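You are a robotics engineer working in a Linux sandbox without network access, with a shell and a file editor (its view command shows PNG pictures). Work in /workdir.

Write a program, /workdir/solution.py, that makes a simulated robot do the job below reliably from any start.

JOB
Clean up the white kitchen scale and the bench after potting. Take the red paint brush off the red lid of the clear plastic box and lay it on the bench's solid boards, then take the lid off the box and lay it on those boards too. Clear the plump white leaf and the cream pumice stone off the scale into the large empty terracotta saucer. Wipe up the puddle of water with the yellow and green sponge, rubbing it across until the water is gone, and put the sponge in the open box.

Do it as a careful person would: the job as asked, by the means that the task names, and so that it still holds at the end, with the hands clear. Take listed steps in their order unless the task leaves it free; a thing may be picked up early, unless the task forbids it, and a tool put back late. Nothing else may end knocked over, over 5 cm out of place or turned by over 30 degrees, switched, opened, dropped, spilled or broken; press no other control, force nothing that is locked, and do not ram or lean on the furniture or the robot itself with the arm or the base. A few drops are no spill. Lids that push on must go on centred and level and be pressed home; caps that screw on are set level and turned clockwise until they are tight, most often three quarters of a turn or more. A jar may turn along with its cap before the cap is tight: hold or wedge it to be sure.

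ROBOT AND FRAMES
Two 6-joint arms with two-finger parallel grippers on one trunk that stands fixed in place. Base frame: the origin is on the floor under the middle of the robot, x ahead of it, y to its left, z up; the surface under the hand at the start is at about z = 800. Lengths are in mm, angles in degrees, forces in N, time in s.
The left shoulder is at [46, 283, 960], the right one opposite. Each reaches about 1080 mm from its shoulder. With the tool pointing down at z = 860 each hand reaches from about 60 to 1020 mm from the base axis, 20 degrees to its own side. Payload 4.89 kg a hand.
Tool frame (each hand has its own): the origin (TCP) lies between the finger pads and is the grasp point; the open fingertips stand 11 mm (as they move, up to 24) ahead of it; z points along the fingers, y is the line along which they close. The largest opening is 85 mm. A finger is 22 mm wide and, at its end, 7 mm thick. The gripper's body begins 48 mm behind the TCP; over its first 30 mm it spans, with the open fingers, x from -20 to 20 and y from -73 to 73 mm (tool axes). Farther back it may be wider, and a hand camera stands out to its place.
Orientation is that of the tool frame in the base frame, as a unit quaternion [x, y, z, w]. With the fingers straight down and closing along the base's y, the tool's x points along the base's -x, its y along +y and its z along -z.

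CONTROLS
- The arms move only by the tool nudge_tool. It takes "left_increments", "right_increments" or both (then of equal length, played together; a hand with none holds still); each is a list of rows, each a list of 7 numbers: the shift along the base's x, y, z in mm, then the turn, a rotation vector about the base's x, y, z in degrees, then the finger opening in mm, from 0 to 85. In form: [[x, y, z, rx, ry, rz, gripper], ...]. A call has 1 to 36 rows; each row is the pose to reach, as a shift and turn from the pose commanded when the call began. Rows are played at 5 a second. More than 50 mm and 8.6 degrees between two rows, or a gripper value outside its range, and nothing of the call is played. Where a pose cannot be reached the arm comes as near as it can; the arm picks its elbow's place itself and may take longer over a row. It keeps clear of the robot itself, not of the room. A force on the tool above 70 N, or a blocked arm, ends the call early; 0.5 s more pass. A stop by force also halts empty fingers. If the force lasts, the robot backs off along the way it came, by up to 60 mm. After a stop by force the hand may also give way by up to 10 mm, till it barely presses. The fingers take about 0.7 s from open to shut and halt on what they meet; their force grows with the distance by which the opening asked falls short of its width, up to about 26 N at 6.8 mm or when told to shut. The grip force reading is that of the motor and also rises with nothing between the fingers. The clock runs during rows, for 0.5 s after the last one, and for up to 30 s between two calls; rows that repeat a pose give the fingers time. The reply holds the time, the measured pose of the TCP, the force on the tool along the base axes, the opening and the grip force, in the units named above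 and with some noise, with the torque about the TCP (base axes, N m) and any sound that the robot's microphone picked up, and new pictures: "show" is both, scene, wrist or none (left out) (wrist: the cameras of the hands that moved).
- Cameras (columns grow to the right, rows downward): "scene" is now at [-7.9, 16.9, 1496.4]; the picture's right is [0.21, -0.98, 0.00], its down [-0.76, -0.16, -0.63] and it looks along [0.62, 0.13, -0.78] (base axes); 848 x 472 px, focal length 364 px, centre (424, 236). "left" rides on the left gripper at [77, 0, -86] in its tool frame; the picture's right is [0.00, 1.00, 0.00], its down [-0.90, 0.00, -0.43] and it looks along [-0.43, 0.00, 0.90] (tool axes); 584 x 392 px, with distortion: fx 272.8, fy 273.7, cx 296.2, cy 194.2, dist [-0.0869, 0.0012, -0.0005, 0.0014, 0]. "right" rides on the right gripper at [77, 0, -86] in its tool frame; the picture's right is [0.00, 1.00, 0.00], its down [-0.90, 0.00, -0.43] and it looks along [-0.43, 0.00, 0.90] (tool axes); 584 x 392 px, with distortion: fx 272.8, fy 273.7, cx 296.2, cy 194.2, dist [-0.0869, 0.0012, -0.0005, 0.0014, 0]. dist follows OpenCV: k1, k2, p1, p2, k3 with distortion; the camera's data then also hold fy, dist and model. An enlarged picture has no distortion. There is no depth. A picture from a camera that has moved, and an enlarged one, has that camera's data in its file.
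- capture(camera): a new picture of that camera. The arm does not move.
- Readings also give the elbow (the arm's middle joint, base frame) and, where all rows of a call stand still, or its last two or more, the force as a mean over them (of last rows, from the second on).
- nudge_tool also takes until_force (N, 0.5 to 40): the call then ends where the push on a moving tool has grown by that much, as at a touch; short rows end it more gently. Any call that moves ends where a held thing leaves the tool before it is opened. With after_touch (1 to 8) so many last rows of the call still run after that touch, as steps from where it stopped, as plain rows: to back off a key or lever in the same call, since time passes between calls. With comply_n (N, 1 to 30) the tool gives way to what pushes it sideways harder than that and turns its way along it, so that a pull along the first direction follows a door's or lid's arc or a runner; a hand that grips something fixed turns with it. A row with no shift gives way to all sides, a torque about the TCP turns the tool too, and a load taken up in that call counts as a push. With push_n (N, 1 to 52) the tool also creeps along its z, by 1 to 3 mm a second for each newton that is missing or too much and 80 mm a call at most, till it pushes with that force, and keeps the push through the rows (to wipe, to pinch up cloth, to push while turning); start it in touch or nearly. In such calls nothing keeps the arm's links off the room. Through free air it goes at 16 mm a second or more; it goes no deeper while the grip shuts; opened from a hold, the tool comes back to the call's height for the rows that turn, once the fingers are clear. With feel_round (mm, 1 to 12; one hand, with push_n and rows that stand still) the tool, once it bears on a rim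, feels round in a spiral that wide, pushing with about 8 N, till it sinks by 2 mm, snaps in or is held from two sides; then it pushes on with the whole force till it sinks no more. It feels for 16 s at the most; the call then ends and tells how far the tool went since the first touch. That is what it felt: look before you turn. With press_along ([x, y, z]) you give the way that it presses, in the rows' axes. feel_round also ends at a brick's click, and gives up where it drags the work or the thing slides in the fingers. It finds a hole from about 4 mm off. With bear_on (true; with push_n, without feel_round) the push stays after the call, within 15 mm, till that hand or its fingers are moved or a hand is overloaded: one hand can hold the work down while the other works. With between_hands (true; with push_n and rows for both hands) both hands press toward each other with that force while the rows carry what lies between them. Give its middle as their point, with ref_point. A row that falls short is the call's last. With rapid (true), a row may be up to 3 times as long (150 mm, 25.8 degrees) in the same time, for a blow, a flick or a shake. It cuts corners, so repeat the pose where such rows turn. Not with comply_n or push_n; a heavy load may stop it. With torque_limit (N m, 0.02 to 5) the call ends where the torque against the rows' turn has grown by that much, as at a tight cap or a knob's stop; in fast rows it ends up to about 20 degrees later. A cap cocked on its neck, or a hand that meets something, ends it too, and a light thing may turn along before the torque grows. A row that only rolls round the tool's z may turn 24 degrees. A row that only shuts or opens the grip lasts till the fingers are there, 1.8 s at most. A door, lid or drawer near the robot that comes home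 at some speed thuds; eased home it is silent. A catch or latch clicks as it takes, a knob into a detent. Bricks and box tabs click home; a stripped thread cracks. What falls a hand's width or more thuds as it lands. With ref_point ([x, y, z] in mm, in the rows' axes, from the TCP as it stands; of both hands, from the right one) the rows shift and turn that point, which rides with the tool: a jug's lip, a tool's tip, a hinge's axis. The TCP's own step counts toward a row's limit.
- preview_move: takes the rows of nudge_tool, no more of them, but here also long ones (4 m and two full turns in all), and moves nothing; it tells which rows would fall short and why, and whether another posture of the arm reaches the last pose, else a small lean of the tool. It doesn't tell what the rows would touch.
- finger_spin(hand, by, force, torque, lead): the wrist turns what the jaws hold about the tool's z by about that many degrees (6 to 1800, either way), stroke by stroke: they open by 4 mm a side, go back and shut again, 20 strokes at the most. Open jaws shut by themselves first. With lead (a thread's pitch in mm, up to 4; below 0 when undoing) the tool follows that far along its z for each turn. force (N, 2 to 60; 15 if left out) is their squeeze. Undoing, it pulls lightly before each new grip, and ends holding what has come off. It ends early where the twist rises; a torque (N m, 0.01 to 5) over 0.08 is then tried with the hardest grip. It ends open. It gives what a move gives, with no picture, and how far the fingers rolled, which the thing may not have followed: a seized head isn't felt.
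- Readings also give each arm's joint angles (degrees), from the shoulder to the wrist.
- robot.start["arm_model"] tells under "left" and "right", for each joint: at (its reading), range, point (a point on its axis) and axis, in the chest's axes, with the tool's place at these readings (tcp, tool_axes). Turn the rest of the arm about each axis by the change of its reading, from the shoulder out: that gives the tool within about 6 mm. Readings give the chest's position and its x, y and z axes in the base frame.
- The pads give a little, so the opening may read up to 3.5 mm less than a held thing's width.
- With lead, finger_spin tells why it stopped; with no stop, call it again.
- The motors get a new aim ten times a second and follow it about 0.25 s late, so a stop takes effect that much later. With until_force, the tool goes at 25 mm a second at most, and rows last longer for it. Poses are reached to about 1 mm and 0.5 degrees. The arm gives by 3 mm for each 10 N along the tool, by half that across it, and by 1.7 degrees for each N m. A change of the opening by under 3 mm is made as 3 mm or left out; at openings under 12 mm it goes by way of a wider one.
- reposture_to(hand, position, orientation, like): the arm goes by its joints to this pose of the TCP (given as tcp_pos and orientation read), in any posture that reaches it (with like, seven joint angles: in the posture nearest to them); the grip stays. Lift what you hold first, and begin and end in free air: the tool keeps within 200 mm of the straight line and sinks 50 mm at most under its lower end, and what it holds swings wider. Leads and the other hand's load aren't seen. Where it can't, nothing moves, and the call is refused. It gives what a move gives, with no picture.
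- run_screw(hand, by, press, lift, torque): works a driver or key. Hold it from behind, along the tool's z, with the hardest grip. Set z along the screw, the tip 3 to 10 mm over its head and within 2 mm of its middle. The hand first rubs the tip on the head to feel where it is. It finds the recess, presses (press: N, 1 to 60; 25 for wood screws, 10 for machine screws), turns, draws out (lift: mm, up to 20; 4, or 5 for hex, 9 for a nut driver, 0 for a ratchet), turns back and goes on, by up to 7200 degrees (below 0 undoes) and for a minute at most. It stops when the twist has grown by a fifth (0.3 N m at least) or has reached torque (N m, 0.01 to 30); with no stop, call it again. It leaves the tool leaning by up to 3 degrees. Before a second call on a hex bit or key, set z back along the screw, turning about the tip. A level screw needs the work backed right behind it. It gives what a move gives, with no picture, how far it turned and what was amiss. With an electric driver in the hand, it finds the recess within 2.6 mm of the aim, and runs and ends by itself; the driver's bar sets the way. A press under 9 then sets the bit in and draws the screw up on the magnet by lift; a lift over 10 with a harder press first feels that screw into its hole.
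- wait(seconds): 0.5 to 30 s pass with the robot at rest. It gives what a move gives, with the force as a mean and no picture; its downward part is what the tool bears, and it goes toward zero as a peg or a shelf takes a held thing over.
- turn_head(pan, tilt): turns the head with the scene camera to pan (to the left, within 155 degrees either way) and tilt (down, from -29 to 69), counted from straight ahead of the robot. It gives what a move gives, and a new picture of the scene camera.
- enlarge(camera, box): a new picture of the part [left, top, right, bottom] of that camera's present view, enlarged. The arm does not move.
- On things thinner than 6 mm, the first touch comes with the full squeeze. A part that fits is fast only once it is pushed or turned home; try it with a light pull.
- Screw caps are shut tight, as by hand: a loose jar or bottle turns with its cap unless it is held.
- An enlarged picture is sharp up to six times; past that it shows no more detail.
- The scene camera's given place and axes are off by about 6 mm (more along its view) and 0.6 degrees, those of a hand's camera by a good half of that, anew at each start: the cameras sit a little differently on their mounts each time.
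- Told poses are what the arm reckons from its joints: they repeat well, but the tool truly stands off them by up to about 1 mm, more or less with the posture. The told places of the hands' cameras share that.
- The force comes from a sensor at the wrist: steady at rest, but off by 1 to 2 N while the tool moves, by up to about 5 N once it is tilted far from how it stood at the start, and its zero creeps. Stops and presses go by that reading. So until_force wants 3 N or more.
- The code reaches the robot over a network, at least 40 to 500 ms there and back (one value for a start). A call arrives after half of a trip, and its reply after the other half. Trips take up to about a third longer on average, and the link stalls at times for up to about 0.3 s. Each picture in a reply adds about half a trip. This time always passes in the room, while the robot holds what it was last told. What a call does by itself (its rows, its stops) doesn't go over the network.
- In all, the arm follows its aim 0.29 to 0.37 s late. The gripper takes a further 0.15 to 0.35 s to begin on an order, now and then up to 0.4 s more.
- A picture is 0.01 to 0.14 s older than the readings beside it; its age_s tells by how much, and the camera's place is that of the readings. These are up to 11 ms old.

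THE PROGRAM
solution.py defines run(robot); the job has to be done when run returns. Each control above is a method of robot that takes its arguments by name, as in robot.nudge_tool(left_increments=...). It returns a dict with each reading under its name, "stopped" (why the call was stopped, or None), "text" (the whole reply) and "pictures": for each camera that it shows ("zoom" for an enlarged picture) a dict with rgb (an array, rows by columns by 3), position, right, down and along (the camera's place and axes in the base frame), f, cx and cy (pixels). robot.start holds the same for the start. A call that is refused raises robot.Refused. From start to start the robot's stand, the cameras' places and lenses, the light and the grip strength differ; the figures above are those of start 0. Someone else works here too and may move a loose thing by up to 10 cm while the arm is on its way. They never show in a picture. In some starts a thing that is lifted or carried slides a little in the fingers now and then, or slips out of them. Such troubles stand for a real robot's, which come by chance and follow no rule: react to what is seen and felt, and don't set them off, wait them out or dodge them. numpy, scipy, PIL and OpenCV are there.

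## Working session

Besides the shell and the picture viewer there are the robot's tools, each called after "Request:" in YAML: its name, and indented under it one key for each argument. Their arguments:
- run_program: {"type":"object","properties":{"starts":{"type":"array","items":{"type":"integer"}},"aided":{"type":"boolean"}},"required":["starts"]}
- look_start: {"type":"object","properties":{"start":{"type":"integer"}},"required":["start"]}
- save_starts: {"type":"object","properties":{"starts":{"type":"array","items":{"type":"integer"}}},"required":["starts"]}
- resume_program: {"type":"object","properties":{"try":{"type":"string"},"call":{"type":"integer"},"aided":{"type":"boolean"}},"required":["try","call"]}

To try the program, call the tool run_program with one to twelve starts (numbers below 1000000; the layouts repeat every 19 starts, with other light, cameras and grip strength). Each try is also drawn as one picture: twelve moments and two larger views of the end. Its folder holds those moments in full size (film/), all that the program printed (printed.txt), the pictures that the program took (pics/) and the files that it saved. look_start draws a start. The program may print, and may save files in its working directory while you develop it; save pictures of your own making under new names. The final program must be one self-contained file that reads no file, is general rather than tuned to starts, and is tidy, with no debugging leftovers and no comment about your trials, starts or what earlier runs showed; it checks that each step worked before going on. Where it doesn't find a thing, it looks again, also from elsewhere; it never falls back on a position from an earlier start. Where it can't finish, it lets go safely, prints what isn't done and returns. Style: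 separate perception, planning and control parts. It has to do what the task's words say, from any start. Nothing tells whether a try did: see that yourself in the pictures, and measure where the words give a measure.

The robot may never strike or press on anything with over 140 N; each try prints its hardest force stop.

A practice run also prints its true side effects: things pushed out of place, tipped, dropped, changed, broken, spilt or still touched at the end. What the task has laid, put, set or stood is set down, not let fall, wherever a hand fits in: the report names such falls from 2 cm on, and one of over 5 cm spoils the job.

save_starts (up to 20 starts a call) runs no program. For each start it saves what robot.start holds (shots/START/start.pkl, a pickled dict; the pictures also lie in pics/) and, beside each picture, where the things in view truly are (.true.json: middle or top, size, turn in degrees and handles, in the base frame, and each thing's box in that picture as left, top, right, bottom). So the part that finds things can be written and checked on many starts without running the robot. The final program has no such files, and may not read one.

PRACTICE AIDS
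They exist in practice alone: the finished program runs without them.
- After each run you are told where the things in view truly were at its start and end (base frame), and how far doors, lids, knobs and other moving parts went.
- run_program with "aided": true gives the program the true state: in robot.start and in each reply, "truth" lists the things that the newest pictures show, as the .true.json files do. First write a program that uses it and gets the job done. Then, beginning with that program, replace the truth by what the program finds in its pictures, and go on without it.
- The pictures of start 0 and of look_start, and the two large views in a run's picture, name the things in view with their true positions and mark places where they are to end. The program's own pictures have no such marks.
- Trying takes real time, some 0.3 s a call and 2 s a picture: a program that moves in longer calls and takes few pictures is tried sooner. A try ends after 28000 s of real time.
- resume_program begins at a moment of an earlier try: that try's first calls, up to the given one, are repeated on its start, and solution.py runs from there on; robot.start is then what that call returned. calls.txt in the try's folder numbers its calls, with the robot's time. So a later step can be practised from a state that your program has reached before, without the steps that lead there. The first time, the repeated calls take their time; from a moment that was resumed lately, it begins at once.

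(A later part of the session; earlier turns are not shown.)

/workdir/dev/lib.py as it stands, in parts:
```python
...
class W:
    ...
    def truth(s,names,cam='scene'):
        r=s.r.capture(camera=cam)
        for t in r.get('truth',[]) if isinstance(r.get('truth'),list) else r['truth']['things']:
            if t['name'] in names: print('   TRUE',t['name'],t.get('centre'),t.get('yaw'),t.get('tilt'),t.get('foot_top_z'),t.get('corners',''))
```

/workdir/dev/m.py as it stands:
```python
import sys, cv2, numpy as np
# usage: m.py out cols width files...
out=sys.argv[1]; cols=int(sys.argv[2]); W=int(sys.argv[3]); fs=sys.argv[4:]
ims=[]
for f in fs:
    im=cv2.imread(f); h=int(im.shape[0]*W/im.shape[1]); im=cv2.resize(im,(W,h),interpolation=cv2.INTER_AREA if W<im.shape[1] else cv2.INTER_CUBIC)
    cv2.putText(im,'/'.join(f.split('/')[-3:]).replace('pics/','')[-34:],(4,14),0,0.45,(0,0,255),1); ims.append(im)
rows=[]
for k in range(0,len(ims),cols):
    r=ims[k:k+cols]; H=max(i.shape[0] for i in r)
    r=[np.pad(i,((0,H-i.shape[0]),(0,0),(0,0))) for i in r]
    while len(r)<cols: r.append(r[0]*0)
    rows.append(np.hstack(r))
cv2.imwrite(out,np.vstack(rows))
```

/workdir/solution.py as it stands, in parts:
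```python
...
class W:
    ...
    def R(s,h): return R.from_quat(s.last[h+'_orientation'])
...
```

```bash
cd /workdir; cat > dev/collect.py <<'E'
import pickle, zlib
import numpy as np
from scipy.spatial.transform import Rotation as R
DOWN=R.from_quat([0,1,0,0])
def rot(yaw=0,pitch=0): return R.from_euler('ZY',[yaw,-pitch],degrees=True)*DOWN
def ext(g): return float(np.interp(g,[0,20,40,60,85],[24.5,24.6,22.8,19.4,11.3]))
def u(yaw): return np.array([np.cos(np.radians(yaw)),np.sin(np.radians(yaw)),0])
T={}; LOG=[]
class B:
    def __init__(s,r): s.r=r; s.last=r.start; s.note(r.start,'start')
    def note(s,rep,tag):
        tr=rep.get('truth') or []
        for t in tr:
            n=t['name']
            if 'centre' not in t or (n=='lid' and t['size'][0]<100): continue
            if n in T and np.linalg.norm(np.subtract(T[n]['centre'],t['centre']))>4: print('   moved',tag,rep.get('clock'),n,T[n]['centre'],'->',t['centre'],T[n].get('yaw'),t.get('yaw'),t.get('tilt'))
            T[n]=t
        for k,p in (rep.get('pictures') or {}).items():
            LOG.append(dict(tag=tag,cam=k,pic=p,truth={n:dict(t) for n,t in T.items()},read={k:v for k,v in s.last.items() if k.startswith(('left_','right_'))}))
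    def call(s,name,tag='',**kw):
        rep=getattr(s.r,name)(**kw)
        if 'left_tcp_pos' in rep: s.last=rep
        s.note(rep,tag)
        ex=[x for x in rep['text'].split('\n') if not x.startswith(('clock','left_','right_','chest','head','left joints allow','right joints allow','truth')) and 'as much as was asked' not in x]
        if name=='nudge_tool' and ex: print('   !!',tag,rep.get('clock'),ex)
        return rep
class Arm:
    def __init__(s,b,h):
        s.b=b;s.h=h;s.p=s.meas();s.R=R.from_quat(b.last[h+'_orientation']);s.yaw=0;s.pitch=0;s.g=85
    def meas(s): return np.array(s.b.last[s.h+'_tcp_pos'],float)
    def gap(s): return s.b.last[s.h+'_finger_gap'],s.b.last[s.h+'_gripper_force']
    def go(s,p=None,yaw=None,pitch=None,g=None,step=45,hold=0,tag='',**kw):
        p=s.p if p is None else np.array(p,float); yaw=s.yaw if yaw is None else yaw; pitch=s.pitch if pitch is None else pitch
        if g is not None: s.g=g
        n=int(min(36-hold,max(1,np.ceil(np.linalg.norm(p-s.p)/step),np.ceil(np.hypot(yaw-s.yaw,pitch-s.pitch)/7.5))))
        rows=[[*map(float,(p-s.p)*k/n),*map(float,(rot(s.yaw+(yaw-s.yaw)*k/n,s.pitch+(pitch-s.pitch)*k/n)*s.R.inv()).as_rotvec(degrees=True)),s.g] for k in range(1,n+1)]
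        rep=s.b.call('nudge_tool',tag,**{s.h+'_increments':rows+[rows[-1]]*hold},**kw)
        s.p=p;s.yaw=yaw;s.pitch=pitch;s.R=rot(yaw,pitch)
        if rep['stopped'] or np.linalg.norm(s.meas()-p)>3: s.p=s.meas(); s.R=R.from_quat(rep[s.h+'_orientation'])
        return rep
    def by(s,d,**kw): return s.go(s.p+d,**kw)
    def grip(s,g,**kw):
        s.go(g=g,hold=2,**kw); print('grip',s.h,g,s.gap(),s.meas())
    def look(s,tag): s.b.call('capture',tag,camera=s.h)
    def zoom(s,tag,box): s.b.call('enlarge',tag,camera=s.h,box=box)
def C(n,z): return np.array([*T[n]['centre'][:2],z],float)
def run(robot):
    try: job(robot)
    finally: open('data.pkl.z','wb').write(zlib.compress(pickle.dumps(LOG),1))
def job(robot):
    b=B(robot); L=Arm(b,'left'); Rr=Arm(b,'right')
    L.go([480,330,1100]); Rr.go([500,-450,1100])
    b.call('turn_head','survey',pan=-5,tilt=42)
    b.call('enlarge','survey_zoom',camera='scene',box=[200,120,650,370])
    print(robot.preview_move(left_increments=[[500,-200,-250,0,0,0,85],[300,-200,-250,0,0,0,85]]))
    Rr.go(C('lid',1100)+[0,-100,0],tag='wide',show='wrist')
    Rr.go(C('lid',980),tag='lid',show='wrist')
    br=T['paint brush']; p=C('paint brush',0)+u(br['yaw'])*30
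    Rr.go(p+[0,0,940],br['yaw'],g=60,tag='brush',show='wrist')
    br=T['paint brush']; p=C('paint brush',0)+u(br['yaw'])*30
    Rr.go(p+[0,0,br['foot_top_z'][0]+28],br['yaw'],step=5,until_force=4,tag='brush down'); Rr.grip(0)
    Rr.by([0,0,20],step=10,tag='brush lift'); spot=C('lid',0)+[50,-260,0]
    Rr.go(spot+[0,0,914],0,step=25,tag='brush carry'); Rr.go(spot+[0,0,838],step=25,tag='brush lower'); Rr.by([0,0,-20],step=1.5,until_force=3,tag='brush set'); Rr.grip(55)
    Rr.go(spot+[-20,0,930],g=85,tag='brush_bench',show='wrist')
    Rr.go(C('lid',980),tag='lid2',show='wrist')
    y=T['lid']['yaw']; c=C('lid',0)
    Rr.go(c+[0,-200,1000])
    L.go([520,c[1]+200,1000],-90); L.go(c-u(y)*150+[0,50,1000],y-170); L.go(c-u(y)*150+[0,0,900],y-180,-65)
    L.go(c-u(y)*115+[0,0,848],tag='box_end',show='wrist')
    y=T['lid']['yaw']; c=C('lid',0)
    L.go(c-u(y)*52+[0,0,820],y-180,step=5,until_force=4,tag='box in'); L.grip(60)
    p=c-u(y+90)*43
    Rr.go(p+[0,0,950],y,g=30,tag='rim',show='wrist'); Rr.go(p+[0,0,896],step=20); Rr.by([0,0,-12],step=1,until_force=3); Rr.by([0,0,1.5]); Rr.grip(0)
    Rr.by([0,0,8],step=1,tag='pop'); Rr.by([0,0,20],step=5,tag='lid lift')
    spot=p+[10,-140,0]
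    Rr.go(spot+[0,0,917],step=20,tag='lid carry'); Rr.go(spot+[0,0,856],step=20,tag='lid lower'); Rr.by([0,0,-25],step=1.5,until_force=3,tag='lid set'); Rr.grip(25); Rr.by([0,0,60])
    L.grip(85); L.go(c-u(y)*115+[0,0,848],step=10); L.go(c-u(y)*150+[0,0,930]); L.go(c-u(y)*150+[0,50,1000],y-170,0); L.go([560,c[1]+300,1000],-90); 
    Rr.go(spot+[0,43,930],g=85,tag='lid_bench',show='wrist')
    Rr.go([520,-450,1050],0)
    L.go(C('kitchen scale',1050),0,tag='scale_wide',show='wrist')
    L.go(C('kitchen scale',930)+[20,0,0],0,tag='scale',show='wrist'); L.zoom('scale_zoom',[146,40,446,240])
    for n,yaw,g,dy in (('cocoon plant leaf',-90,35,22),('pumice stone',0,55,-20)):
        if n[0]=='c': yaw=(T[n]['yaw']+90+10)%180-90-10
        L.go(C(n,890),yaw,0,g=g,tag=n[:3]+'_near',show='wrist'); L.zoom(n[:3]+'_zoom',[196,100,396,240])
        L.go(C(n,844.5 if T[n]['centre'][2]>820 else 826.5),step=5,until_force=4); L.grip(0); L.by([0,0,25],step=10,tag=n+' lift')
        L.go(C('pot saucer',865)+[-15,dy,0],0,12,step=25,tag=n[:3]+'_carry',show='wrist')
        L.go(C('pot saucer',843)+[-15,dy,0],step=10); L.by([0,0,-20],step=1.5,until_force=3); L.grip(g-10); L.by([-10,0,45],step=15)
    L.go(C('pot saucer',930)+[-60,0,0],0,15,g=85,tag='saucer',show='wrist'); L.zoom('saucer_zoom',[146,40,446,240])
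    L.go([520,330,1050],0,0)
    pud=C('kitchen scale',0)+[180,-210,0]
    Rr.go(C('cuttings box',980),0,tag='box_open',show='wrist'); Rr.zoom('box_open_zoom',[116,20,476,260])
    Rr.go(pud+[-50,0,930],0,10,tag='puddle',show='wrist')
    Rr.go(C('sponge',940),0,0,tag='sponge',show='wrist')
    Rr.go(C('sponge',890)+[-45,0,0],0,20,tag='sponge_near',show='wrist')
    Rr.go(C('sponge',837)+[-25,0,0],step=5,until_force=4); Rr.grip(38); Rr.by([0,0,30],step=10,tag='sponge_held',show='wrist')
    Rr.go(pud+[-25,55,860],step=25,tag='sponge carry'); Rr.by([0,0,-30],step=2,until_force=3.5); z=Rr.p[2]-2; print('wipe z',z)
    for k in range(4): Rr.go(pud+[-25,55*(-1)**(k+1),z],step=12,tag='wipe'); print(b.last['right_force'])
    Rr.by([0,0,30]); Rr.go(pud+[-130,0,900],tag='wiped',show='wrist')
    b.call('enlarge','wiped_scene',camera='scene',box=[300,140,500,260])
    y=T['cuttings box']['yaw']; c=C('cuttings box',0)
    Rr.go(c-u(y)*20+[0,0,930],y,0,step=25,tag='over_box',show='wrist')
    y=T['cuttings box']['yaw']; c=C('cuttings box',0)
    Rr.go(c-u(y)*20+[0,0,862],y,step=3,until_force=3,tag='in_box',show='wrist'); print(Rr.meas(),T['sponge']); Rr.grip(64); Rr.look('released'); print(T['sponge'])
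    Rr.grip(50); Rr.by([0,0,60],step=8); Rr.go(c+[0,0,980],g=85,tag='end',show='wrist')
E
cp dev/collect.py solution.py
```

```text
(no output)
```

Request:
run_program:
  starts: [0,1,2,3]
  aided: true

```text
start 0: the program ran to its end; ended at 189 s after 93 calls; force stops 0; side effects: none; picture: runs/012_start0/film.png
truly, at the start (base frame, mm): paint brush middle [667.0, -215.0, 872.0], turned 11.0 degrees; potting bench top [760.0, -200.0, 800.0], turned -90.0 degrees; cuttings box middle [650.0, -200.0, 830.0], turned 1.0 degrees; cocoon plant leaf middle [691.0, 255.0, 823.0], turned -90.0 degrees; pot saucer middle [890.0, 220.0, 810.0], turned -90.0 degrees; pumice stone middle [692.0, 183.0, 829.0], turned -88.0 degrees; sponge middle [670.0, 0.0, 816.0]; lid middle [650.0, -200.0, 859.0], turned 1.0 degrees; kitchen scale tare button middle [584.0, 165.0, 819.0], slid to -0.0 (shut 0.0, open 2.0); kitchen scale middle [670.0, 220.0, 809.0], turned -90.0 degrees; tool drawer middle [716.0, -200.0, 705.0], slid to 0.0 (shut 0.0, open 320.0)
truly, at the end (base frame, mm): paint brush middle [670.0, -460.0, 806.0], turned 1.0 degrees; potting bench top [760.0, -200.0, 800.0], turned -90.0 degrees; cuttings box middle [702.0, -157.0, 830.0], turned 24.0 degrees; cocoon plant leaf middle [881.0, 244.0, 810.0], turned 3.0 degrees; pot saucer middle [890.0, 220.0, 810.0], turned -90.0 degrees; pumice stone middle [880.0, 201.0, 816.0], turned -86.0 degrees; sponge middle [717.0, -244.0, 824.0]; lid middle [660.0, -342.0, 813.0], turned 0.0 degrees; tool drawer middle [716.0, -200.0, 705.0], slid to 0.0 (shut 0.0, open 320.0); kitchen scale tare button middle [584.0, 165.0, 819.0], slid to -0.0 (shut 0.0, open 2.0); kitchen scale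 middle [670.0, 220.0, 809.0], turned -90.0 degrees; shrivelled leaf middle [843.0, -432.0, 803.0], turned -55.0 degrees; label drawer middle [717.0, 338.0, 705.0], slid to 0.0 (shut 0.0, open 320.0); lid middle [900.0, 355.0, 894.0], turned -90.0 degrees; fertiliser jar middle [900.0, 355.0, 849.0], turned -90.0 degrees
truly, parts that move: kitchen scale tare button slides from 0 (shut) to 2 (open) mm: -0 at the start, -0 to -0 on the way, -0 at the end; tool drawer slides from 0 (shut) to 320 (open) mm: 0 at the start, 0 to 0 on the way, 0 at the end; sprung prong of the tweezer spoon turns from 0 (shut) to 15 (open) degrees: -0 at the start, -0 to -0 on the way, -0 at the end; cloth drawer slides from 0 (shut) to 320 (open) mm: 0 at the start, 0 to 0 on the way, 0 at the end; label drawer slides from 0 (shut) to 320 (open) mm: 0 at the start, 0 to 0 on the way, 0 at the end
-88.0 -88.0 27
   moved pum_carry 122.4 pumice stone [691.0, 183.0, 854.0] -> [878.0, 200.0, 849.0] -88.0 -93.0 21
   moved  123.9 pumice stone [878.0, 200.0, 849.0] -> [878.0, 200.0, 828.0] -93.0 -93.0 21
   moved  126.7 pumice stone [878.0, 200.0, 828.0] -> [878.0, 200.0, 817.0] -93.0 -93.0 20
grip left 45 (44.9, 0.0) [875.2 199.6 832.1]
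grip right 38 (39.9, 6.7) [6.445e+02 8.000e-01 8.402e+02]
   moved sponge_held 148.4 sponge [671.0, 0.0, 816.0] -> [671.0, 0.0, 837.0] None None None
   moved sponge carry 150.9 sponge [671.0, 0.0, 837.0] -> [852.0, 66.0, 830.0] None None None
   moved  153.7 sponge [852.0, 66.0, 830.0] -> [852.0, 66.0, 817.0] None None None
wipe z 843.7
   moved wipe 156.5 sponge [852.0, 66.0, 817.0] -> [852.0, -42.0, 817.0] None None None
[-0.1, 2.4, 2.9]
   moved wipe 159.3 sponge [852.0, -42.0, 817.0] -> [853.0, 61.0, 817.0] None None None
[-0.3, -1.9, 2.2]
   moved wipe 162.1 sponge [853.0, 61.0, 817.0] -> [852.0, -42.0, 817.0] None None None
[0.0, 2.8, 2.7]
   moved wipe 165.1 sponge [852.0, -42.0, 817.0] -> [853.0, 61.0, 817.0] None None None
[-0.3, -1.7, 2.6]
   moved  166.2 sponge [853.0, 61.0, 817.0] -> [852.0, 65.0, 842.0] None None None
   moved wiped 167.6 sponge [852.0, 65.0, 842.0] -> [747.0, 10.0, 868.0] None None None
   moved over_box 170.8 sponge [747.0, 10.0, 868.0] -> [646.0, -198.0, 891.0] None None None
   moved in_box 176.3 sponge [646.0, -198.0, 891.0] -> [648.0, -199.0, 827.0] None None None
[ 630.5 -198.9  861.3] {'name': 'sponge', 'centre': [648.0, -199.0, 827.0], 'corners': [[694.0, -228.0, 832.0], [693.0, -168.0, 832.0], [603.0, -169.0, 828.0], [604.0, -229.0, 828.0]], 'top_z': 852.0}
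   moved  178.4 sponge [648.0, -199.0, 827.0] -> [647.0, -198.0, 833.0] None None None
grip right 64 (62.7, 0.1) [ 630.5 -199.   861.1]
{'name': 'sponge', 'centre': [647.0, -198.0, 833.0], 'corners': [[694.0, -228.0, 833.0], [693.0, -168.0, 833.0], [603.0, -169.0, 837.0], [603.0, -229.0, 837.0]], 'top_z': 860.0}
   moved  184.9 sponge [647.0, -198.0, 833.0] -> [648.0, -199.0, 829.0] None None None
grip right 50 (47.9, 0.1) [ 630.5 -198.9  861.8]
   moved  187.5 cuttings box [650.0, -198.0, 830.0] -> [649.0, -199.0, 890.0] 0.0 0.0 0
   moved  187.5 sponge [648.0, -199.0, 829.0] -> [648.0, -199.0, 888.0] None None None
   moved end 189.3 cuttings box [649.0, -199.0, 890.0] -> [702.0, -157.0, 830.0] 0.0 24.0 0
   moved end 189.3 sponge [648.0, -199.0, 888.0] -> [721.0, -246.0, 825.0] None None None
   !! end 189.3 ['heard: thud']

start 1: the program ran to its end; ended at 182 s after 93 calls; force stops 0; side effects: seed box was dropped, not set down; picture: runs/012_start1/film.png
truly, at the start (base frame, mm): paint brush middle [667.0, -265.0, 872.0], turned 11.0 degrees; potting bench top [760.0, -250.0, 800.0], turned -90.0 degrees; cuttings box middle [650.0, -250.0, 830.0], turned 1.0 degrees; cocoon plant leaf middle [691.0, 205.0, 823.0], turned -90.0 degrees; pot saucer middle [890.0, 170.0, 810.0], turned -90.0 degrees; pumice stone middle [692.0, 133.0, 829.0], turned -88.0 degrees; sponge middle [670.0, -50.0, 816.0]; lid middle [650.0, -250.0, 859.0], turned 1.0 degrees; kitchen scale tare button middle [584.0, 115.0, 819.0], slid to -0.0 (shut 0.0, open 2.0); kitchen scale middle [670.0, 170.0, 809.0], turned -90.0 degrees; cream glazed pot middle [875.0, -635.0, 858.0], turned -90.0 degrees; tool drawer middle [716.0, -250.0, 705.0], slid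 to 0.0 (shut 0.0, open 320.0); sprung prong of the tweezer spoon middle [676.0, -772.0, 805.0], turned to -0.0 degrees (shut 0.0, open 15.0); lid middle [900.0, 305.0, 894.0], turned -90.0 degrees
truly, at the end (base frame, mm): paint brush middle [670.0, -510.0, 806.0], turned 0.0 degrees; potting bench top [760.0, -250.0, 800.0], turned -90.0 degrees; cuttings box middle [666.0, -218.0, 830.0], turned 4.0 degrees; cocoon plant leaf middle [878.0, 195.0, 810.0], turned 0.0 degrees; pot saucer middle [890.0, 170.0, 810.0], turned -90.0 degrees; pumice stone middle [881.0, 152.0, 816.0], turned -90.0 degrees; sponge middle [650.0, -222.0, 838.0]; lid middle [661.0, -391.0, 813.0], turned 0.0 degrees; tool drawer middle [716.0, -250.0, 705.0], slid to 0.0 (shut 0.0, open 320.0); kitchen scale tare button middle [584.0, 115.0, 819.0], slid to -0.0 (shut 0.0, open 2.0); kitchen scale middle [670.0, 170.0, 809.0], turned -90.0 degrees; shrivelled leaf middle [843.0, -482.0, 803.0], turned -55.0 degrees; label drawer middle [717.0, 288.0, 705.0], slid to 0.0 (shut 0.0, open 320.0); lid middle [900.0, 305.0, 894.0], turned -90.0 degrees; fertiliser jar middle [900.0, 305.0, 849.0], turned -90.0 degrees
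truly, parts that move: kitchen scale tare button slides from 0 (shut) to 2 (open) mm: -0 at the start, -0 to -0 on the way, -0 at the end; tool drawer slides from 0 (shut) to 320 (open) mm: 0 at the start, 0 to 0 on the way, 0 at the end; sprung prong of the tweezer spoon turns from 0 (shut) to 15 (open) degrees: -0 at the start, -0 to -0 on the way, -0 at the end; cloth drawer slides from 0 (shut) to 320 (open) mm: 0 at the start, 0 to 0 on the way, 0 at the end; label drawer slides from 0 (shut) to 320 (open) mm: 0 at the start, 0 to 0 on the way, 0 at the end
.0] -89.0 -89.0 28
   moved pum_carry 116.9 pumice stone [692.0, 133.0, 854.0] -> [878.0, 151.0, 849.0] -89.0 -93.0 22
   moved  118.4 pumice stone [878.0, 151.0, 849.0] -> [878.0, 150.0, 828.0] -93.0 -93.0 22
   moved  121.3 pumice stone [878.0, 150.0, 828.0] -> [879.0, 150.0, 817.0] -93.0 -91.0 17
grip left 45 (44.6, 0.1) [875.9 150.1 831.7]
grip right 38 (40.7, 6.4) [644.4 -49.7 839.8]
   moved sponge_held 142.2 sponge [671.0, -50.0, 816.0] -> [672.0, -50.0, 838.0] None None None
   moved sponge carry 144.6 sponge [672.0, -50.0, 838.0] -> [852.0, 15.0, 830.0] None None None
   moved  147.5 sponge [852.0, 15.0, 830.0] -> [852.0, 15.0, 817.0] None None None
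wipe z 842.6
   moved wipe 150.2 sponge [852.0, 15.0, 817.0] -> [852.0, -93.0, 817.0] None None None
[-0.8, 2.0, 1.9]
   moved wipe 153.0 sponge [852.0, -93.0, 817.0] -> [853.0, 10.0, 817.0] None None None
[-0.8, -2.2, 1.8]
   moved wipe 155.8 sponge [853.0, 10.0, 817.0] -> [852.0, -92.0, 817.0] None None None
[-1.1, 2.2, 2.0]
   moved wipe 158.6 sponge [852.0, -92.0, 817.0] -> [853.0, 10.0, 817.0] None None None
[-0.7, -2.2, 2.2]
   moved  159.5 sponge [853.0, 10.0, 817.0] -> [852.0, 15.0, 841.0] None None None
   moved wiped 160.9 sponge [852.0, 15.0, 841.0] -> [747.0, -41.0, 869.0] None None None
   moved over_box 164.2 sponge [747.0, -41.0, 868.0] -> [646.0, -252.0, 892.0] None None None
   moved in_box 169.6 sponge [646.0, -252.0, 892.0] -> [648.0, -252.0, 828.0] None None None
[ 631.  -251.6  861.9] {'name': 'sponge', 'centre': [648.0, -252.0, 828.0], 'corners': [[694.0, -280.0, 832.0], [693.0, -221.0, 832.0], [603.0, -222.0, 829.0], [604.0, -283.0, 830.0]], 'top_z': 853.0}
   moved  171.7 sponge [648.0, -252.0, 828.0] -> [647.0, -252.0, 833.0] None None None
grip right 64 (62.6, 0.0) [ 630.8 -251.5  861.2]
{'name': 'sponge', 'centre': [647.0, -252.0, 833.0], 'corners': [[694.0, -281.0, 833.0], [693.0, -221.0, 833.0], [602.0, -222.0, 837.0], [604.0, -283.0, 838.0]], 'top_z': 861.0}
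   moved  178.1 sponge [647.0, -252.0, 833.0] -> [648.0, -252.0, 829.0] None None None
grip right 50 (47.9, 0.0) [ 630.8 -251.5  861.9]
   moved  180.5 cuttings box [651.0, -251.0, 830.0] -> [651.0, -251.0, 890.0] 1.0 1.0 0
   moved  180.5 sponge [648.0, -252.0, 829.0] -> [648.0, -252.0, 888.0] None None None
   moved end 182.3 cuttings box [651.0, -251.0, 890.0] -> [666.0, -218.0, 830.0] 1.0 4.0 0
   moved end 182.3 sponge [648.0, -252.0, 888.0] -> [650.0, -222.0, 838.0] None None None
   !! end 182.3 ['heard: thud']

start 2: the program ran to its end; ended at 195 s after 93 calls; force stops 0; side effects: none; picture: runs/012_start2/film.png
truly, at the start (base frame, mm): paint brush middle [667.0, -315.0, 872.0], turned 11.0 degrees; potting bench top [760.0, -300.0, 800.0], turned -90.0 degrees; cuttings box middle [650.0, -300.0, 830.0], turned 1.0 degrees; cocoon plant leaf middle [691.0, 155.0, 823.0], turned -90.0 degrees; pot saucer middle [890.0, 120.0, 810.0], turned -90.0 degrees; pumice stone middle [692.0, 83.0, 829.0], turned -88.0 degrees; sponge middle [670.0, -100.0, 816.0]; lid middle [650.0, -300.0, 859.0], turned 1.0 degrees; kitchen scale tare button middle [584.0, 65.0, 819.0], slid to -0.0 (shut 0.0, open 2.0); kitchen scale middle [670.0, 120.0, 809.0], turned -90.0 degrees; lid middle [900.0, 255.0, 894.0], turned -90.0 degrees
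truly, at the end (base frame, mm): paint brush middle [670.0, -559.0, 806.0], turned 0.0 degrees; potting bench top [760.0, -300.0, 800.0], turned -90.0 degrees; cuttings box middle [679.0, -297.0, 830.0], turned 9.0 degrees; cocoon plant leaf middle [881.0, 143.0, 810.0], turned 3.0 degrees; pot saucer middle [890.0, 120.0, 810.0], turned -90.0 degrees; pumice stone middle [880.0, 102.0, 816.0], turned -90.0 degrees; sponge middle [669.0, -298.0, 820.0]; lid middle [660.0, -426.0, 813.0], turned -2.0 degrees; tool drawer middle [716.0, -300.0, 705.0], slid to 0.0 (shut 0.0, open 320.0); shrivelled leaf middle [843.0, -532.0, 803.0], turned -55.0 degrees; kitchen scale middle [670.0, 120.0, 809.0], turned -90.0 degrees; kitchen scale tare button middle [584.0, 65.0, 819.0], slid to -0.0 (shut 0.0, open 2.0); label drawer middle [717.0, 238.0, 705.0], slid to 0.0 (shut 0.0, open 320.0); lid middle [900.0, 255.0, 894.0], turned -90.0 degrees; fertiliser jar middle [900.0, 255.0, 849.0], turned -90.0 degrees
truly, parts that move: kitchen scale tare button slides from 0 (shut) to 2 (open) mm: -0 at the start, -0 to -0 on the way, -0 at the end; tool drawer slides from 0 (shut) to 320 (open) mm: 0 at the start, 0 to 0 on the way, 0 at the end; sprung prong of the tweezer spoon turns from 0 (shut) to 15 (open) degrees: -0 at the start, -0 to -0 on the way, -0 at the end; cloth drawer slides from 0 (shut) to 320 (open) mm: 0 at the start, 0 to 0 on the way, 0 at the end; label drawer slides from 0 (shut) to 320 (open) mm: 0 at the start, 0 to 0 on the way, 0 at the end
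26
   moved pum_carry 125.1 pumice stone [692.0, 84.0, 854.0] -> [878.0, 101.0, 850.0] -89.0 -93.0 20
   moved  126.7 pumice stone [878.0, 101.0, 850.0] -> [878.0, 101.0, 828.0] -93.0 -93.0 20
   moved  129.7 pumice stone [878.0, 101.0, 828.0] -> [878.0, 101.0, 816.0] -93.0 -93.0 15
grip left 45 (45.5, 0.1) [874.6 100.1 830.3]
grip right 38 (40.0, 7.2) [644.1 -99.5 839. ]
   moved sponge_held 153.5 sponge [671.0, -100.0, 816.0] -> [672.0, -100.0, 837.0] None None None
   moved sponge carry 156.1 sponge [672.0, -100.0, 837.0] -> [852.0, -34.0, 830.0] None None None
   moved  158.8 sponge [852.0, -34.0, 830.0] -> [852.0, -34.0, 817.0] None None None
wipe z 842.9
   moved wipe 161.7 sponge [852.0, -34.0, 817.0] -> [853.0, -142.0, 817.0] None None None
[-0.6, 1.2, 2.9]
   moved wipe 164.5 sponge [853.0, -142.0, 817.0] -> [852.0, -37.0, 817.0] None None None
[-0.8, -3.0, 3.5]
   moved wipe 167.3 sponge [852.0, -37.0, 817.0] -> [852.0, -142.0, 817.0] None None None
[-0.4, 1.1, 3.1]
   moved wipe 170.2 sponge [852.0, -142.0, 817.0] -> [853.0, -37.0, 817.0] None None None
[-1.1, -2.3, 2.8]
   moved  171.2 sponge [853.0, -37.0, 817.0] -> [852.0, -35.0, 843.0] None None None
   moved wiped 172.7 sponge [852.0, -35.0, 843.0] -> [747.0, -90.0, 870.0] None None None
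   moved over_box 175.9 sponge [748.0, -90.0, 870.0] -> [646.0, -300.0, 893.0] None None None
   moved in_box 181.4 sponge [646.0, -300.0, 893.0] -> [648.0, -300.0, 828.0] None None None
[ 630.5 -300.4  862. ] {'name': 'sponge', 'centre': [648.0, -300.0, 828.0], 'corners': [[694.0, -329.0, 832.0], [693.0, -269.0, 832.0], [603.0, -270.0, 831.0], [605.0, -331.0, 831.0]], 'top_z': 854.0}
   moved  183.6 sponge [648.0, -300.0, 828.0] -> [647.0, -300.0, 834.0] None None None
grip right 64 (63.7, 0.1) [ 630.2 -300.2  861.5]
{'name': 'sponge', 'centre': [647.0, -300.0, 834.0], 'corners': [[694.0, -329.0, 833.0], [693.0, -269.0, 834.0], [603.0, -271.0, 840.0], [604.0, -331.0, 839.0]], 'top_z': 863.0}
   moved  190.2 sponge [647.0, -300.0, 834.0] -> [648.0, -300.0, 830.0] None None None
grip right 50 (48.1, 0.0) [ 630.2 -300.1  862.3]
   moved  192.6 cuttings box [650.0, -299.0, 830.0] -> [650.0, -299.0, 890.0] 1.0 1.0 0
   moved  192.6 sponge [648.0, -300.0, 830.0] -> [648.0, -299.0, 890.0] None None None
   moved end 194.5 cuttings box [650.0, -299.0, 890.0] -> [679.0, -297.0, 830.0] 1.0 9.0 0
   moved end 194.5 sponge [648.0, -299.0, 890.0] -> [669.0, -298.0, 820.0] None None None
   !! end 194.5 ['heard: thud']

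start 3: the program crashed; ended at 107 s after 53 calls; force stops 0; side effects: sponge was laid on the spill, not wiped over it; picture: runs/012_start3/film.png
truly, at the start (base frame, mm): paint brush middle [717.0, -265.0, 872.0], turned 11.0 degrees; potting bench top [810.0, -250.0, 800.0], turned -90.0 degrees; cuttings box middle [700.0, -250.0, 830.0], turned 1.0 degrees; cocoon plant leaf middle [741.0, 205.0, 823.0], turned -90.0 degrees; pot saucer middle [940.0, 170.0, 810.0], turned -90.0 degrees; pumice stone middle [742.0, 133.0, 829.0], turned -88.0 degrees; sponge middle [720.0, -50.0, 816.0]; lid middle [700.0, -250.0, 859.0], turned 1.0 degrees; kitchen scale tare button middle [634.0, 115.0, 819.0], slid to -0.0 (shut 0.0, open 2.0); kitchen scale middle [720.0, 170.0, 809.0], turned -90.0 degrees; lid middle [950.0, 305.0, 894.0], turned -90.0 degrees; fertiliser jar middle [950.0, 305.0, 849.0], turned -90.0 degrees; label drawer middle [767.0, 288.0, 705.0], slid to 0.0 (shut 0.0, open 320.0)
truly, at the end (base frame, mm): paint brush middle [720.0, -510.0, 806.0], turned 0.0 degrees; cuttings box middle [700.0, -250.0, 830.0], turned 1.0 degrees; cocoon plant leaf middle [859.0, 233.0, 805.0], turned -99.0 degrees; pot saucer middle [940.0, 170.0, 810.0], turned -90.0 degrees; pumice stone middle [742.0, 133.0, 829.0], turned -88.0 degrees; sponge middle [720.0, -50.0, 816.0]; fertiliser jar middle [950.0, 305.0, 849.0], turned -90.0 degrees; lid middle [950.0, 305.0, 894.0], turned -90.0 degrees; kitchen scale middle [720.0, 170.0, 809.0], turned -90.0 degrees; label drawer middle [767.0, 288.0, 705.0], slid to 0.0 (shut 0.0, open 320.0); kitchen scale tare button middle [634.0, 115.0, 819.0], slid to -0.0 (shut 0.0, open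 2.0); lid middle [709.0, -393.0, 813.0], turned 0.0 degrees; young cocoon plant middle [1210.0, 155.0, 909.0], turned -90.0 degrees; mint green pot middle [1210.0, 155.0, 849.0], turned -90.0 degrees; watering can middle [1200.0, 410.0, 894.0], turned -90.0 degrees; arrowhead plant middle [1311.0, 278.0, 919.0], turned -90.0 degrees
truly, parts that move: kitchen scale tare button slides from 0 (shut) to 2 (open) mm: -0 at the start, -0 to -0 on the way, -0 at the end; label drawer slides from 0 (shut) to 320 (open) mm: 0 at the start, 0 to 0 on the way, 0 at the end; tool drawer slides from 0 (shut) to 320 (open) mm: 0 at the start, 0 to 0 on the way, 0 at the end; sprung prong of the tweezer spoon turns from 0 (shut) to 15 (open) degrees: -0 at the start, -0 to -0 on the way, -0 at the end; cloth drawer slides from 0 (shut) to 320 (open) mm: 0 at the start, 0 to 0 on the way, 0 at the end
872.0] -> [717.0, -265.0, 892.0] 11.0 11.0 0
   moved brush carry 20.5 paint brush [717.0, -265.0, 892.0] -> [720.0, -511.0, 891.0] 11.0 0.0 2
   moved brush lower 22.1 paint brush [720.0, -511.0, 891.0] -> [720.0, -510.0, 815.0] 0.0 0.0 2
   moved brush set 24.4 paint brush [720.0, -510.0, 815.0] -> [720.0, -510.0, 808.0] 0.0 0.0 2
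grip right 55 (55.2, 0.0) [ 750.  -510.2  830.6]
grip left 60 (77.2, 36.7) [ 647.6 -251.   820.2]
grip right 0 (12.1, 37.2) [ 701.3 -292.4  888.5]
   moved pop 61.7 lid [700.0, -250.0, 859.0] -> [700.0, -250.0, 868.0] 1.0 1.0 0
   !! pop 61.7 ['heard: pop']
   moved lid lift 63.4 lid [700.0, -250.0, 868.0] -> [700.0, -250.0, 888.0] 1.0 1.0 0
   moved lid carry 65.8 lid [700.0, -250.0, 888.0] -> [709.0, -391.0, 888.0] 1.0 1.0 0
   moved lid lower 67.5 lid [709.0, -391.0, 888.0] -> [709.0, -391.0, 826.0] 1.0 1.0 0
   moved lid set 69.9 lid [709.0, -391.0, 826.0] -> [709.0, -391.0, 818.0] 1.0 1.0 0
   moved  71.4 lid [709.0, -391.0, 818.0] -> [709.0, -393.0, 813.0] 1.0 0.0 3
grip right 25 (24.9, 0.0) [ 710.5 -433.8  847.4]
grip left 85 (85.1, 0.1) [ 647.8 -250.9  820.2]
grip left 0 (11.7, 36.7) [740.6 204.7 844.5]
   moved cocoon plant leaf lift 103.5 cocoon plant leaf [741.0, 205.0, 823.0] -> [741.0, 205.0, 849.0] -90.0 -90.0 31
   moved coc_carry 106.8 cocoon plant leaf [741.0, 205.0, 849.0] -> [859.0, 233.0, 805.0] -90.0 -99.0 90
   !! coc_carry 106.8 ['stopped in row 12 (left hand): the held thing left the tool; the commanded pose is now the measured one']
Traceback (most recent call last):
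  File "solution.py", line 48, in run
    try: job(robot)
         ~~~^^^^^^^
  File "solution.py", line 87, in job
    L.go(C('pot saucer',843)+[-15,dy,0],step=10); L.by([0,0,-20],step=1.5,until_force=3); L.grip(g-10); L.by([-10,0,45],step=15)
    ~~~~^^^^^^^^^^^^^^^^^^^^^^^^^^^^^^^^^^^^^^^^
  File "solution.py", line 37, in go
    rep=s.b.call('nudge_tool',tag,**{s.h+'_increments':rows+[rows[-1]]*hold},**kw)
  File "solution.py", line 21, in call
    rep=getattr(s.r,name)(**kw)
Refused: row 1 steps farther than a row can; nothing moved
```

```bash
cd /workdir; tail -9 runs/012_start0/calls.txt | tr '\n' ';'; grep -m1 "text" runs/012_start0/printed.txt | cut -c1-900; ls runs/012_start0; cat > dev/e7.py <<'E'
def run(robot):
    w=W(robot); h='right'; N=['sponge']; w.g[h]=38
    w.go('left',[520,0,1000],rot(-90)); w.go('left',[480,-150,1000],rot(-170)); w.go('left',[420,-200,900],rot(-180,-65)); w.go('left',[480,-200,815],rot(-180,-85))
    Z=lambda: robot.enlarge(camera='left',box=[176,40,416,230])
    w.go(h,[630,-199,880],step=10); Z()
    w.go(h,[630,-199,866],step=3,hold=2); Z(); w.truth(N,'right')
    for g in (50,58,64,68,72):
        w.grip(h,g); Z(); w.truth(N,'right')
    w.by(h,[0,0,4],step=2); Z(); w.truth(N+['cuttings box'],'right')
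    w.by(h,[0,0,20],step=4); Z(); w.truth(N+['cuttings box'],'right')
E
cat dev/lib.py dev/e7.py > solution.py
```

```text
85 167.6 s nudge_tool;86 167.9 s enlarge;87 170.8 s nudge_tool;88 176.3 s nudge_tool;89 178.4 s nudge_tool;90 178.6 s capture;91 184.9 s nudge_tool;92 187.5 s nudge_tool;93 189.3 s nudge_tool;{'stopped': None, 'text': 'left hand would fall short: row 1 (row 1: joint 3 at its end (1 is at the shoulder); short by 57.0 mm and 0.0 degrees; another posture of the arm reaches the last pose)', 'left hand would fall short': 'row 1 (row 1: joint 3 at its end (1 is at the shoulder); short by 57.0 mm and 0.0 degrees; another posture of the arm reaches the last pose)', 'truth': [{'name': 'paint brush', 'centre': [667.0, -215.0, 872.0], 'size': [165.0, 38.0, 12.0], 'yaw': 11.0, 'tilt': 1, 'foot_top_z': [866.0, 879.0], 'handles': [[620.0, -224.0, 872.0]]}, {'name': 'potting bench', 'top': [760.0, -200.0, 800.0], 'size': [1680.0, 450.0], 'yaw': -90.0}, {'name': 'cuttings box', 'centre': [650.0, -200.0, 830.0], 'size': [162.0, 90.0, 61.0], 'yaw': 1.0, 'tilt': 0, 'foot_top_z': [800.0, 861.0]}, {'name': 'cocoon plant leaf', 'centre': [691.0, 255.0, 823.0], 'size': [47.0, 10.0, 12.0], 'yaw': -9
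calls.txt
data.pkl.z
film
film.png
pics
printed.txt
solution.py
```

Request:
resume_program:
  try: "012_start0"
  call: 87
  aided: true

```text
start 0: the program ran to its end; ended at 204 s after 30 calls; force stops 0; side effects: none; picture: runs/013_start0/film.png
truly, at the start (base frame, mm): paint brush middle [667.0, -215.0, 872.0], turned 11.0 degrees; potting bench top [760.0, -200.0, 800.0], turned -90.0 degrees; cuttings box middle [650.0, -200.0, 830.0], turned 1.0 degrees; cocoon plant leaf middle [691.0, 255.0, 823.0], turned -90.0 degrees; pot saucer middle [890.0, 220.0, 810.0], turned -90.0 degrees; pumice stone middle [692.0, 183.0, 829.0], turned -88.0 degrees; sponge middle [670.0, 0.0, 816.0]; lid middle [650.0, -200.0, 859.0], turned 1.0 degrees; kitchen scale tare button middle [584.0, 165.0, 819.0], slid to -0.0 (shut 0.0, open 2.0); kitchen scale middle [670.0, 220.0, 809.0], turned -90.0 degrees; tool drawer middle [716.0, -200.0, 705.0], slid to 0.0 (shut 0.0, open 320.0)
truly, at the end (base frame, mm): paint brush middle [670.0, -460.0, 806.0], turned 1.0 degrees; potting bench top [760.0, -200.0, 800.0], turned -90.0 degrees; cuttings box middle [648.0, -199.0, 830.0], turned 1.0 degrees; cocoon plant leaf middle [881.0, 244.0, 810.0], turned 3.0 degrees; pot saucer middle [890.0, 220.0, 810.0], turned -90.0 degrees; pumice stone middle [880.0, 201.0, 816.0], turned -86.0 degrees; sponge middle [642.0, -199.0, 820.0]; lid middle [660.0, -341.0, 813.0], turned 0.0 degrees; tool drawer middle [716.0, -200.0, 705.0], slid to 0.0 (shut 0.0, open 320.0); shrivelled leaf middle [843.0, -432.0, 803.0], turned -55.0 degrees; kitchen scale tare button middle [584.0, 165.0, 819.0], slid to -0.0 (shut 0.0, open 2.0); kitchen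 scale middle [670.0, 220.0, 809.0], turned -90.0 degrees
truly, parts that move: kitchen scale tare button slides from 0 (shut) to 2 (open) mm: -0 at the start, -0 to -0 on the way, -0 at the end; tool drawer slides from 0 (shut) to 320 (open) mm: 0 at the start, 0 to 0 on the way, 0 at the end; sprung prong of the tweezer spoon turns from 0 (shut) to 15 (open) degrees: -0 at the start, -0 to -0 on the way, -0 at the end; cloth drawer slides from 0 (shut) to 320 (open) mm: 0 at the start, 0 to 0 on the way, 0 at the end; label drawer slides from 0 (shut) to 320 (open) mm: 0 at the start, 0 to 0 on the way, 0 at the end
ft t 178.0 [478.7, -144.9, 995.6] F [0.1, 0.4, 0.2] T [-0.06, 0.03, -0.01] gap 84.8 0.1 left hand out of reach, approached as far as the arm can: row 1 (row 1: the arm would meet the other arm; short by 8.0 mm and 4.0 degrees)
 left t 181.0 [479.4, -200.0, 814.6] F [0.7, 1.8, 2.1] T [-0.1, 0.23, -0.28] gap 84.8 0.1 
 right t 182.8 [629.6, -199.2, 880.4] F [-0.2, 0.0, -0.2] T [-0.02, -0.04, 0.0] gap 39.3 4.4 
 right t 185.3 [630.6, -199.5, 866.2] F [-0.7, 0.5, 0.3] T [-0.08, -0.1, 0.01] gap 39.3 4.3 
   TRUE sponge [647.0, -199.0, 830.0] None None None [[694.0, -228.0, 832.0], [693.0, -169.0, 832.0], [603.0, -169.0, 834.0], [603.0, -229.0, 834.0]]
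 right t 187.7 [630.5, -199.5, 866.3] F [-0.5, 0.3, 0.2] T [-0.07, -0.09, -0.01] gap 48.8 0.1 
   TRUE sponge [647.0, -199.0, 832.0] None None None [[694.0, -228.0, 831.0], [694.0, -168.0, 832.0], [602.0, -169.0, 835.0], [602.0, -230.0, 835.0]]
 right t 190.3 [630.5, -199.5, 865.7] F [-0.5, 0.1, -0.6] T [-0.06, -0.08, 0.0] gap 56.8 0.0 
   TRUE sponge [647.0, -199.0, 833.0] None None None [[694.0, -228.0, 832.0], [693.0, -168.0, 831.0], [602.0, -169.0, 838.0], [602.0, -229.0, 838.0]]
 right t 192.8 [630.4, -199.3, 865.3] F [-0.6, 0.2, -0.9] T [-0.05, -0.08, 0.01] gap 64.7 0.1 
   TRUE sponge [646.0, -199.0, 837.0] None None None [[693.0, -228.0, 833.0], [692.0, -168.0, 832.0], [602.0, -169.0, 842.0], [602.0, -229.0, 843.0]]
 right t 194.9 [630.3, -199.3, 865.1] F [-0.3, -0.1, -1.2] T [-0.01, -0.04, 0.01] gap 68.3 0.0 
   TRUE sponge [646.0, -199.0, 838.0] None None None [[693.0, -228.0, 835.0], [692.0, -169.0, 833.0], [602.0, -169.0, 844.0], [602.0, -229.0, 846.0]]
 right t 197.8 [630.9, -198.5, 870.1] F [-3.1, 1.5, 12.5] T [0.09, -0.01, -0.01] gap 73.6 6.8 
   TRUE sponge [641.0, -198.0, 820.0] None None None [[686.0, -227.0, 821.0], [685.0, -167.0, 833.0], [595.0, -169.0, 833.0], [597.0, -229.0, 833.0]]
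 right t 200.4 [630.8, -199.5, 871.9] F [-0.6, 1.1, 3.9] T [0.13, -0.03, 0.0] gap 68.3 0.0 
   TRUE cuttings box [650.0, -200.0, 830.0] 0.0 0 [800.0, 861.0] 
   TRUE sponge [641.0, -199.0, 820.0] None None None [[686.0, -228.0, 833.0], [685.0, -168.0, 833.0], [595.0, -171.0, 833.0], [597.0, -230.0, 833.0]]
 right t 203.4 [630.5, -199.4, 889.5] F [-0.4, 0.3, -1.0] T [-0.05, -0.06, -0.01] gap 71.9 0.0 
   TRUE cuttings box [648.0, -199.0, 830.0] 1.0 0 [800.0, 861.0] 
   TRUE sponge [642.0, -199.0, 820.0] None None None [[688.0, -228.0, 833.0], [686.0, -168.0, 821.0], [597.0, -171.0, 807.0], [599.0, -231.0, 821.0]]
```

```bash
cd /workdir; python3 dev/m.py viz/a.png 3 520 $(ls runs/013_start0/pics/*_zoom.png | sort)
```

```text
(no output)
```

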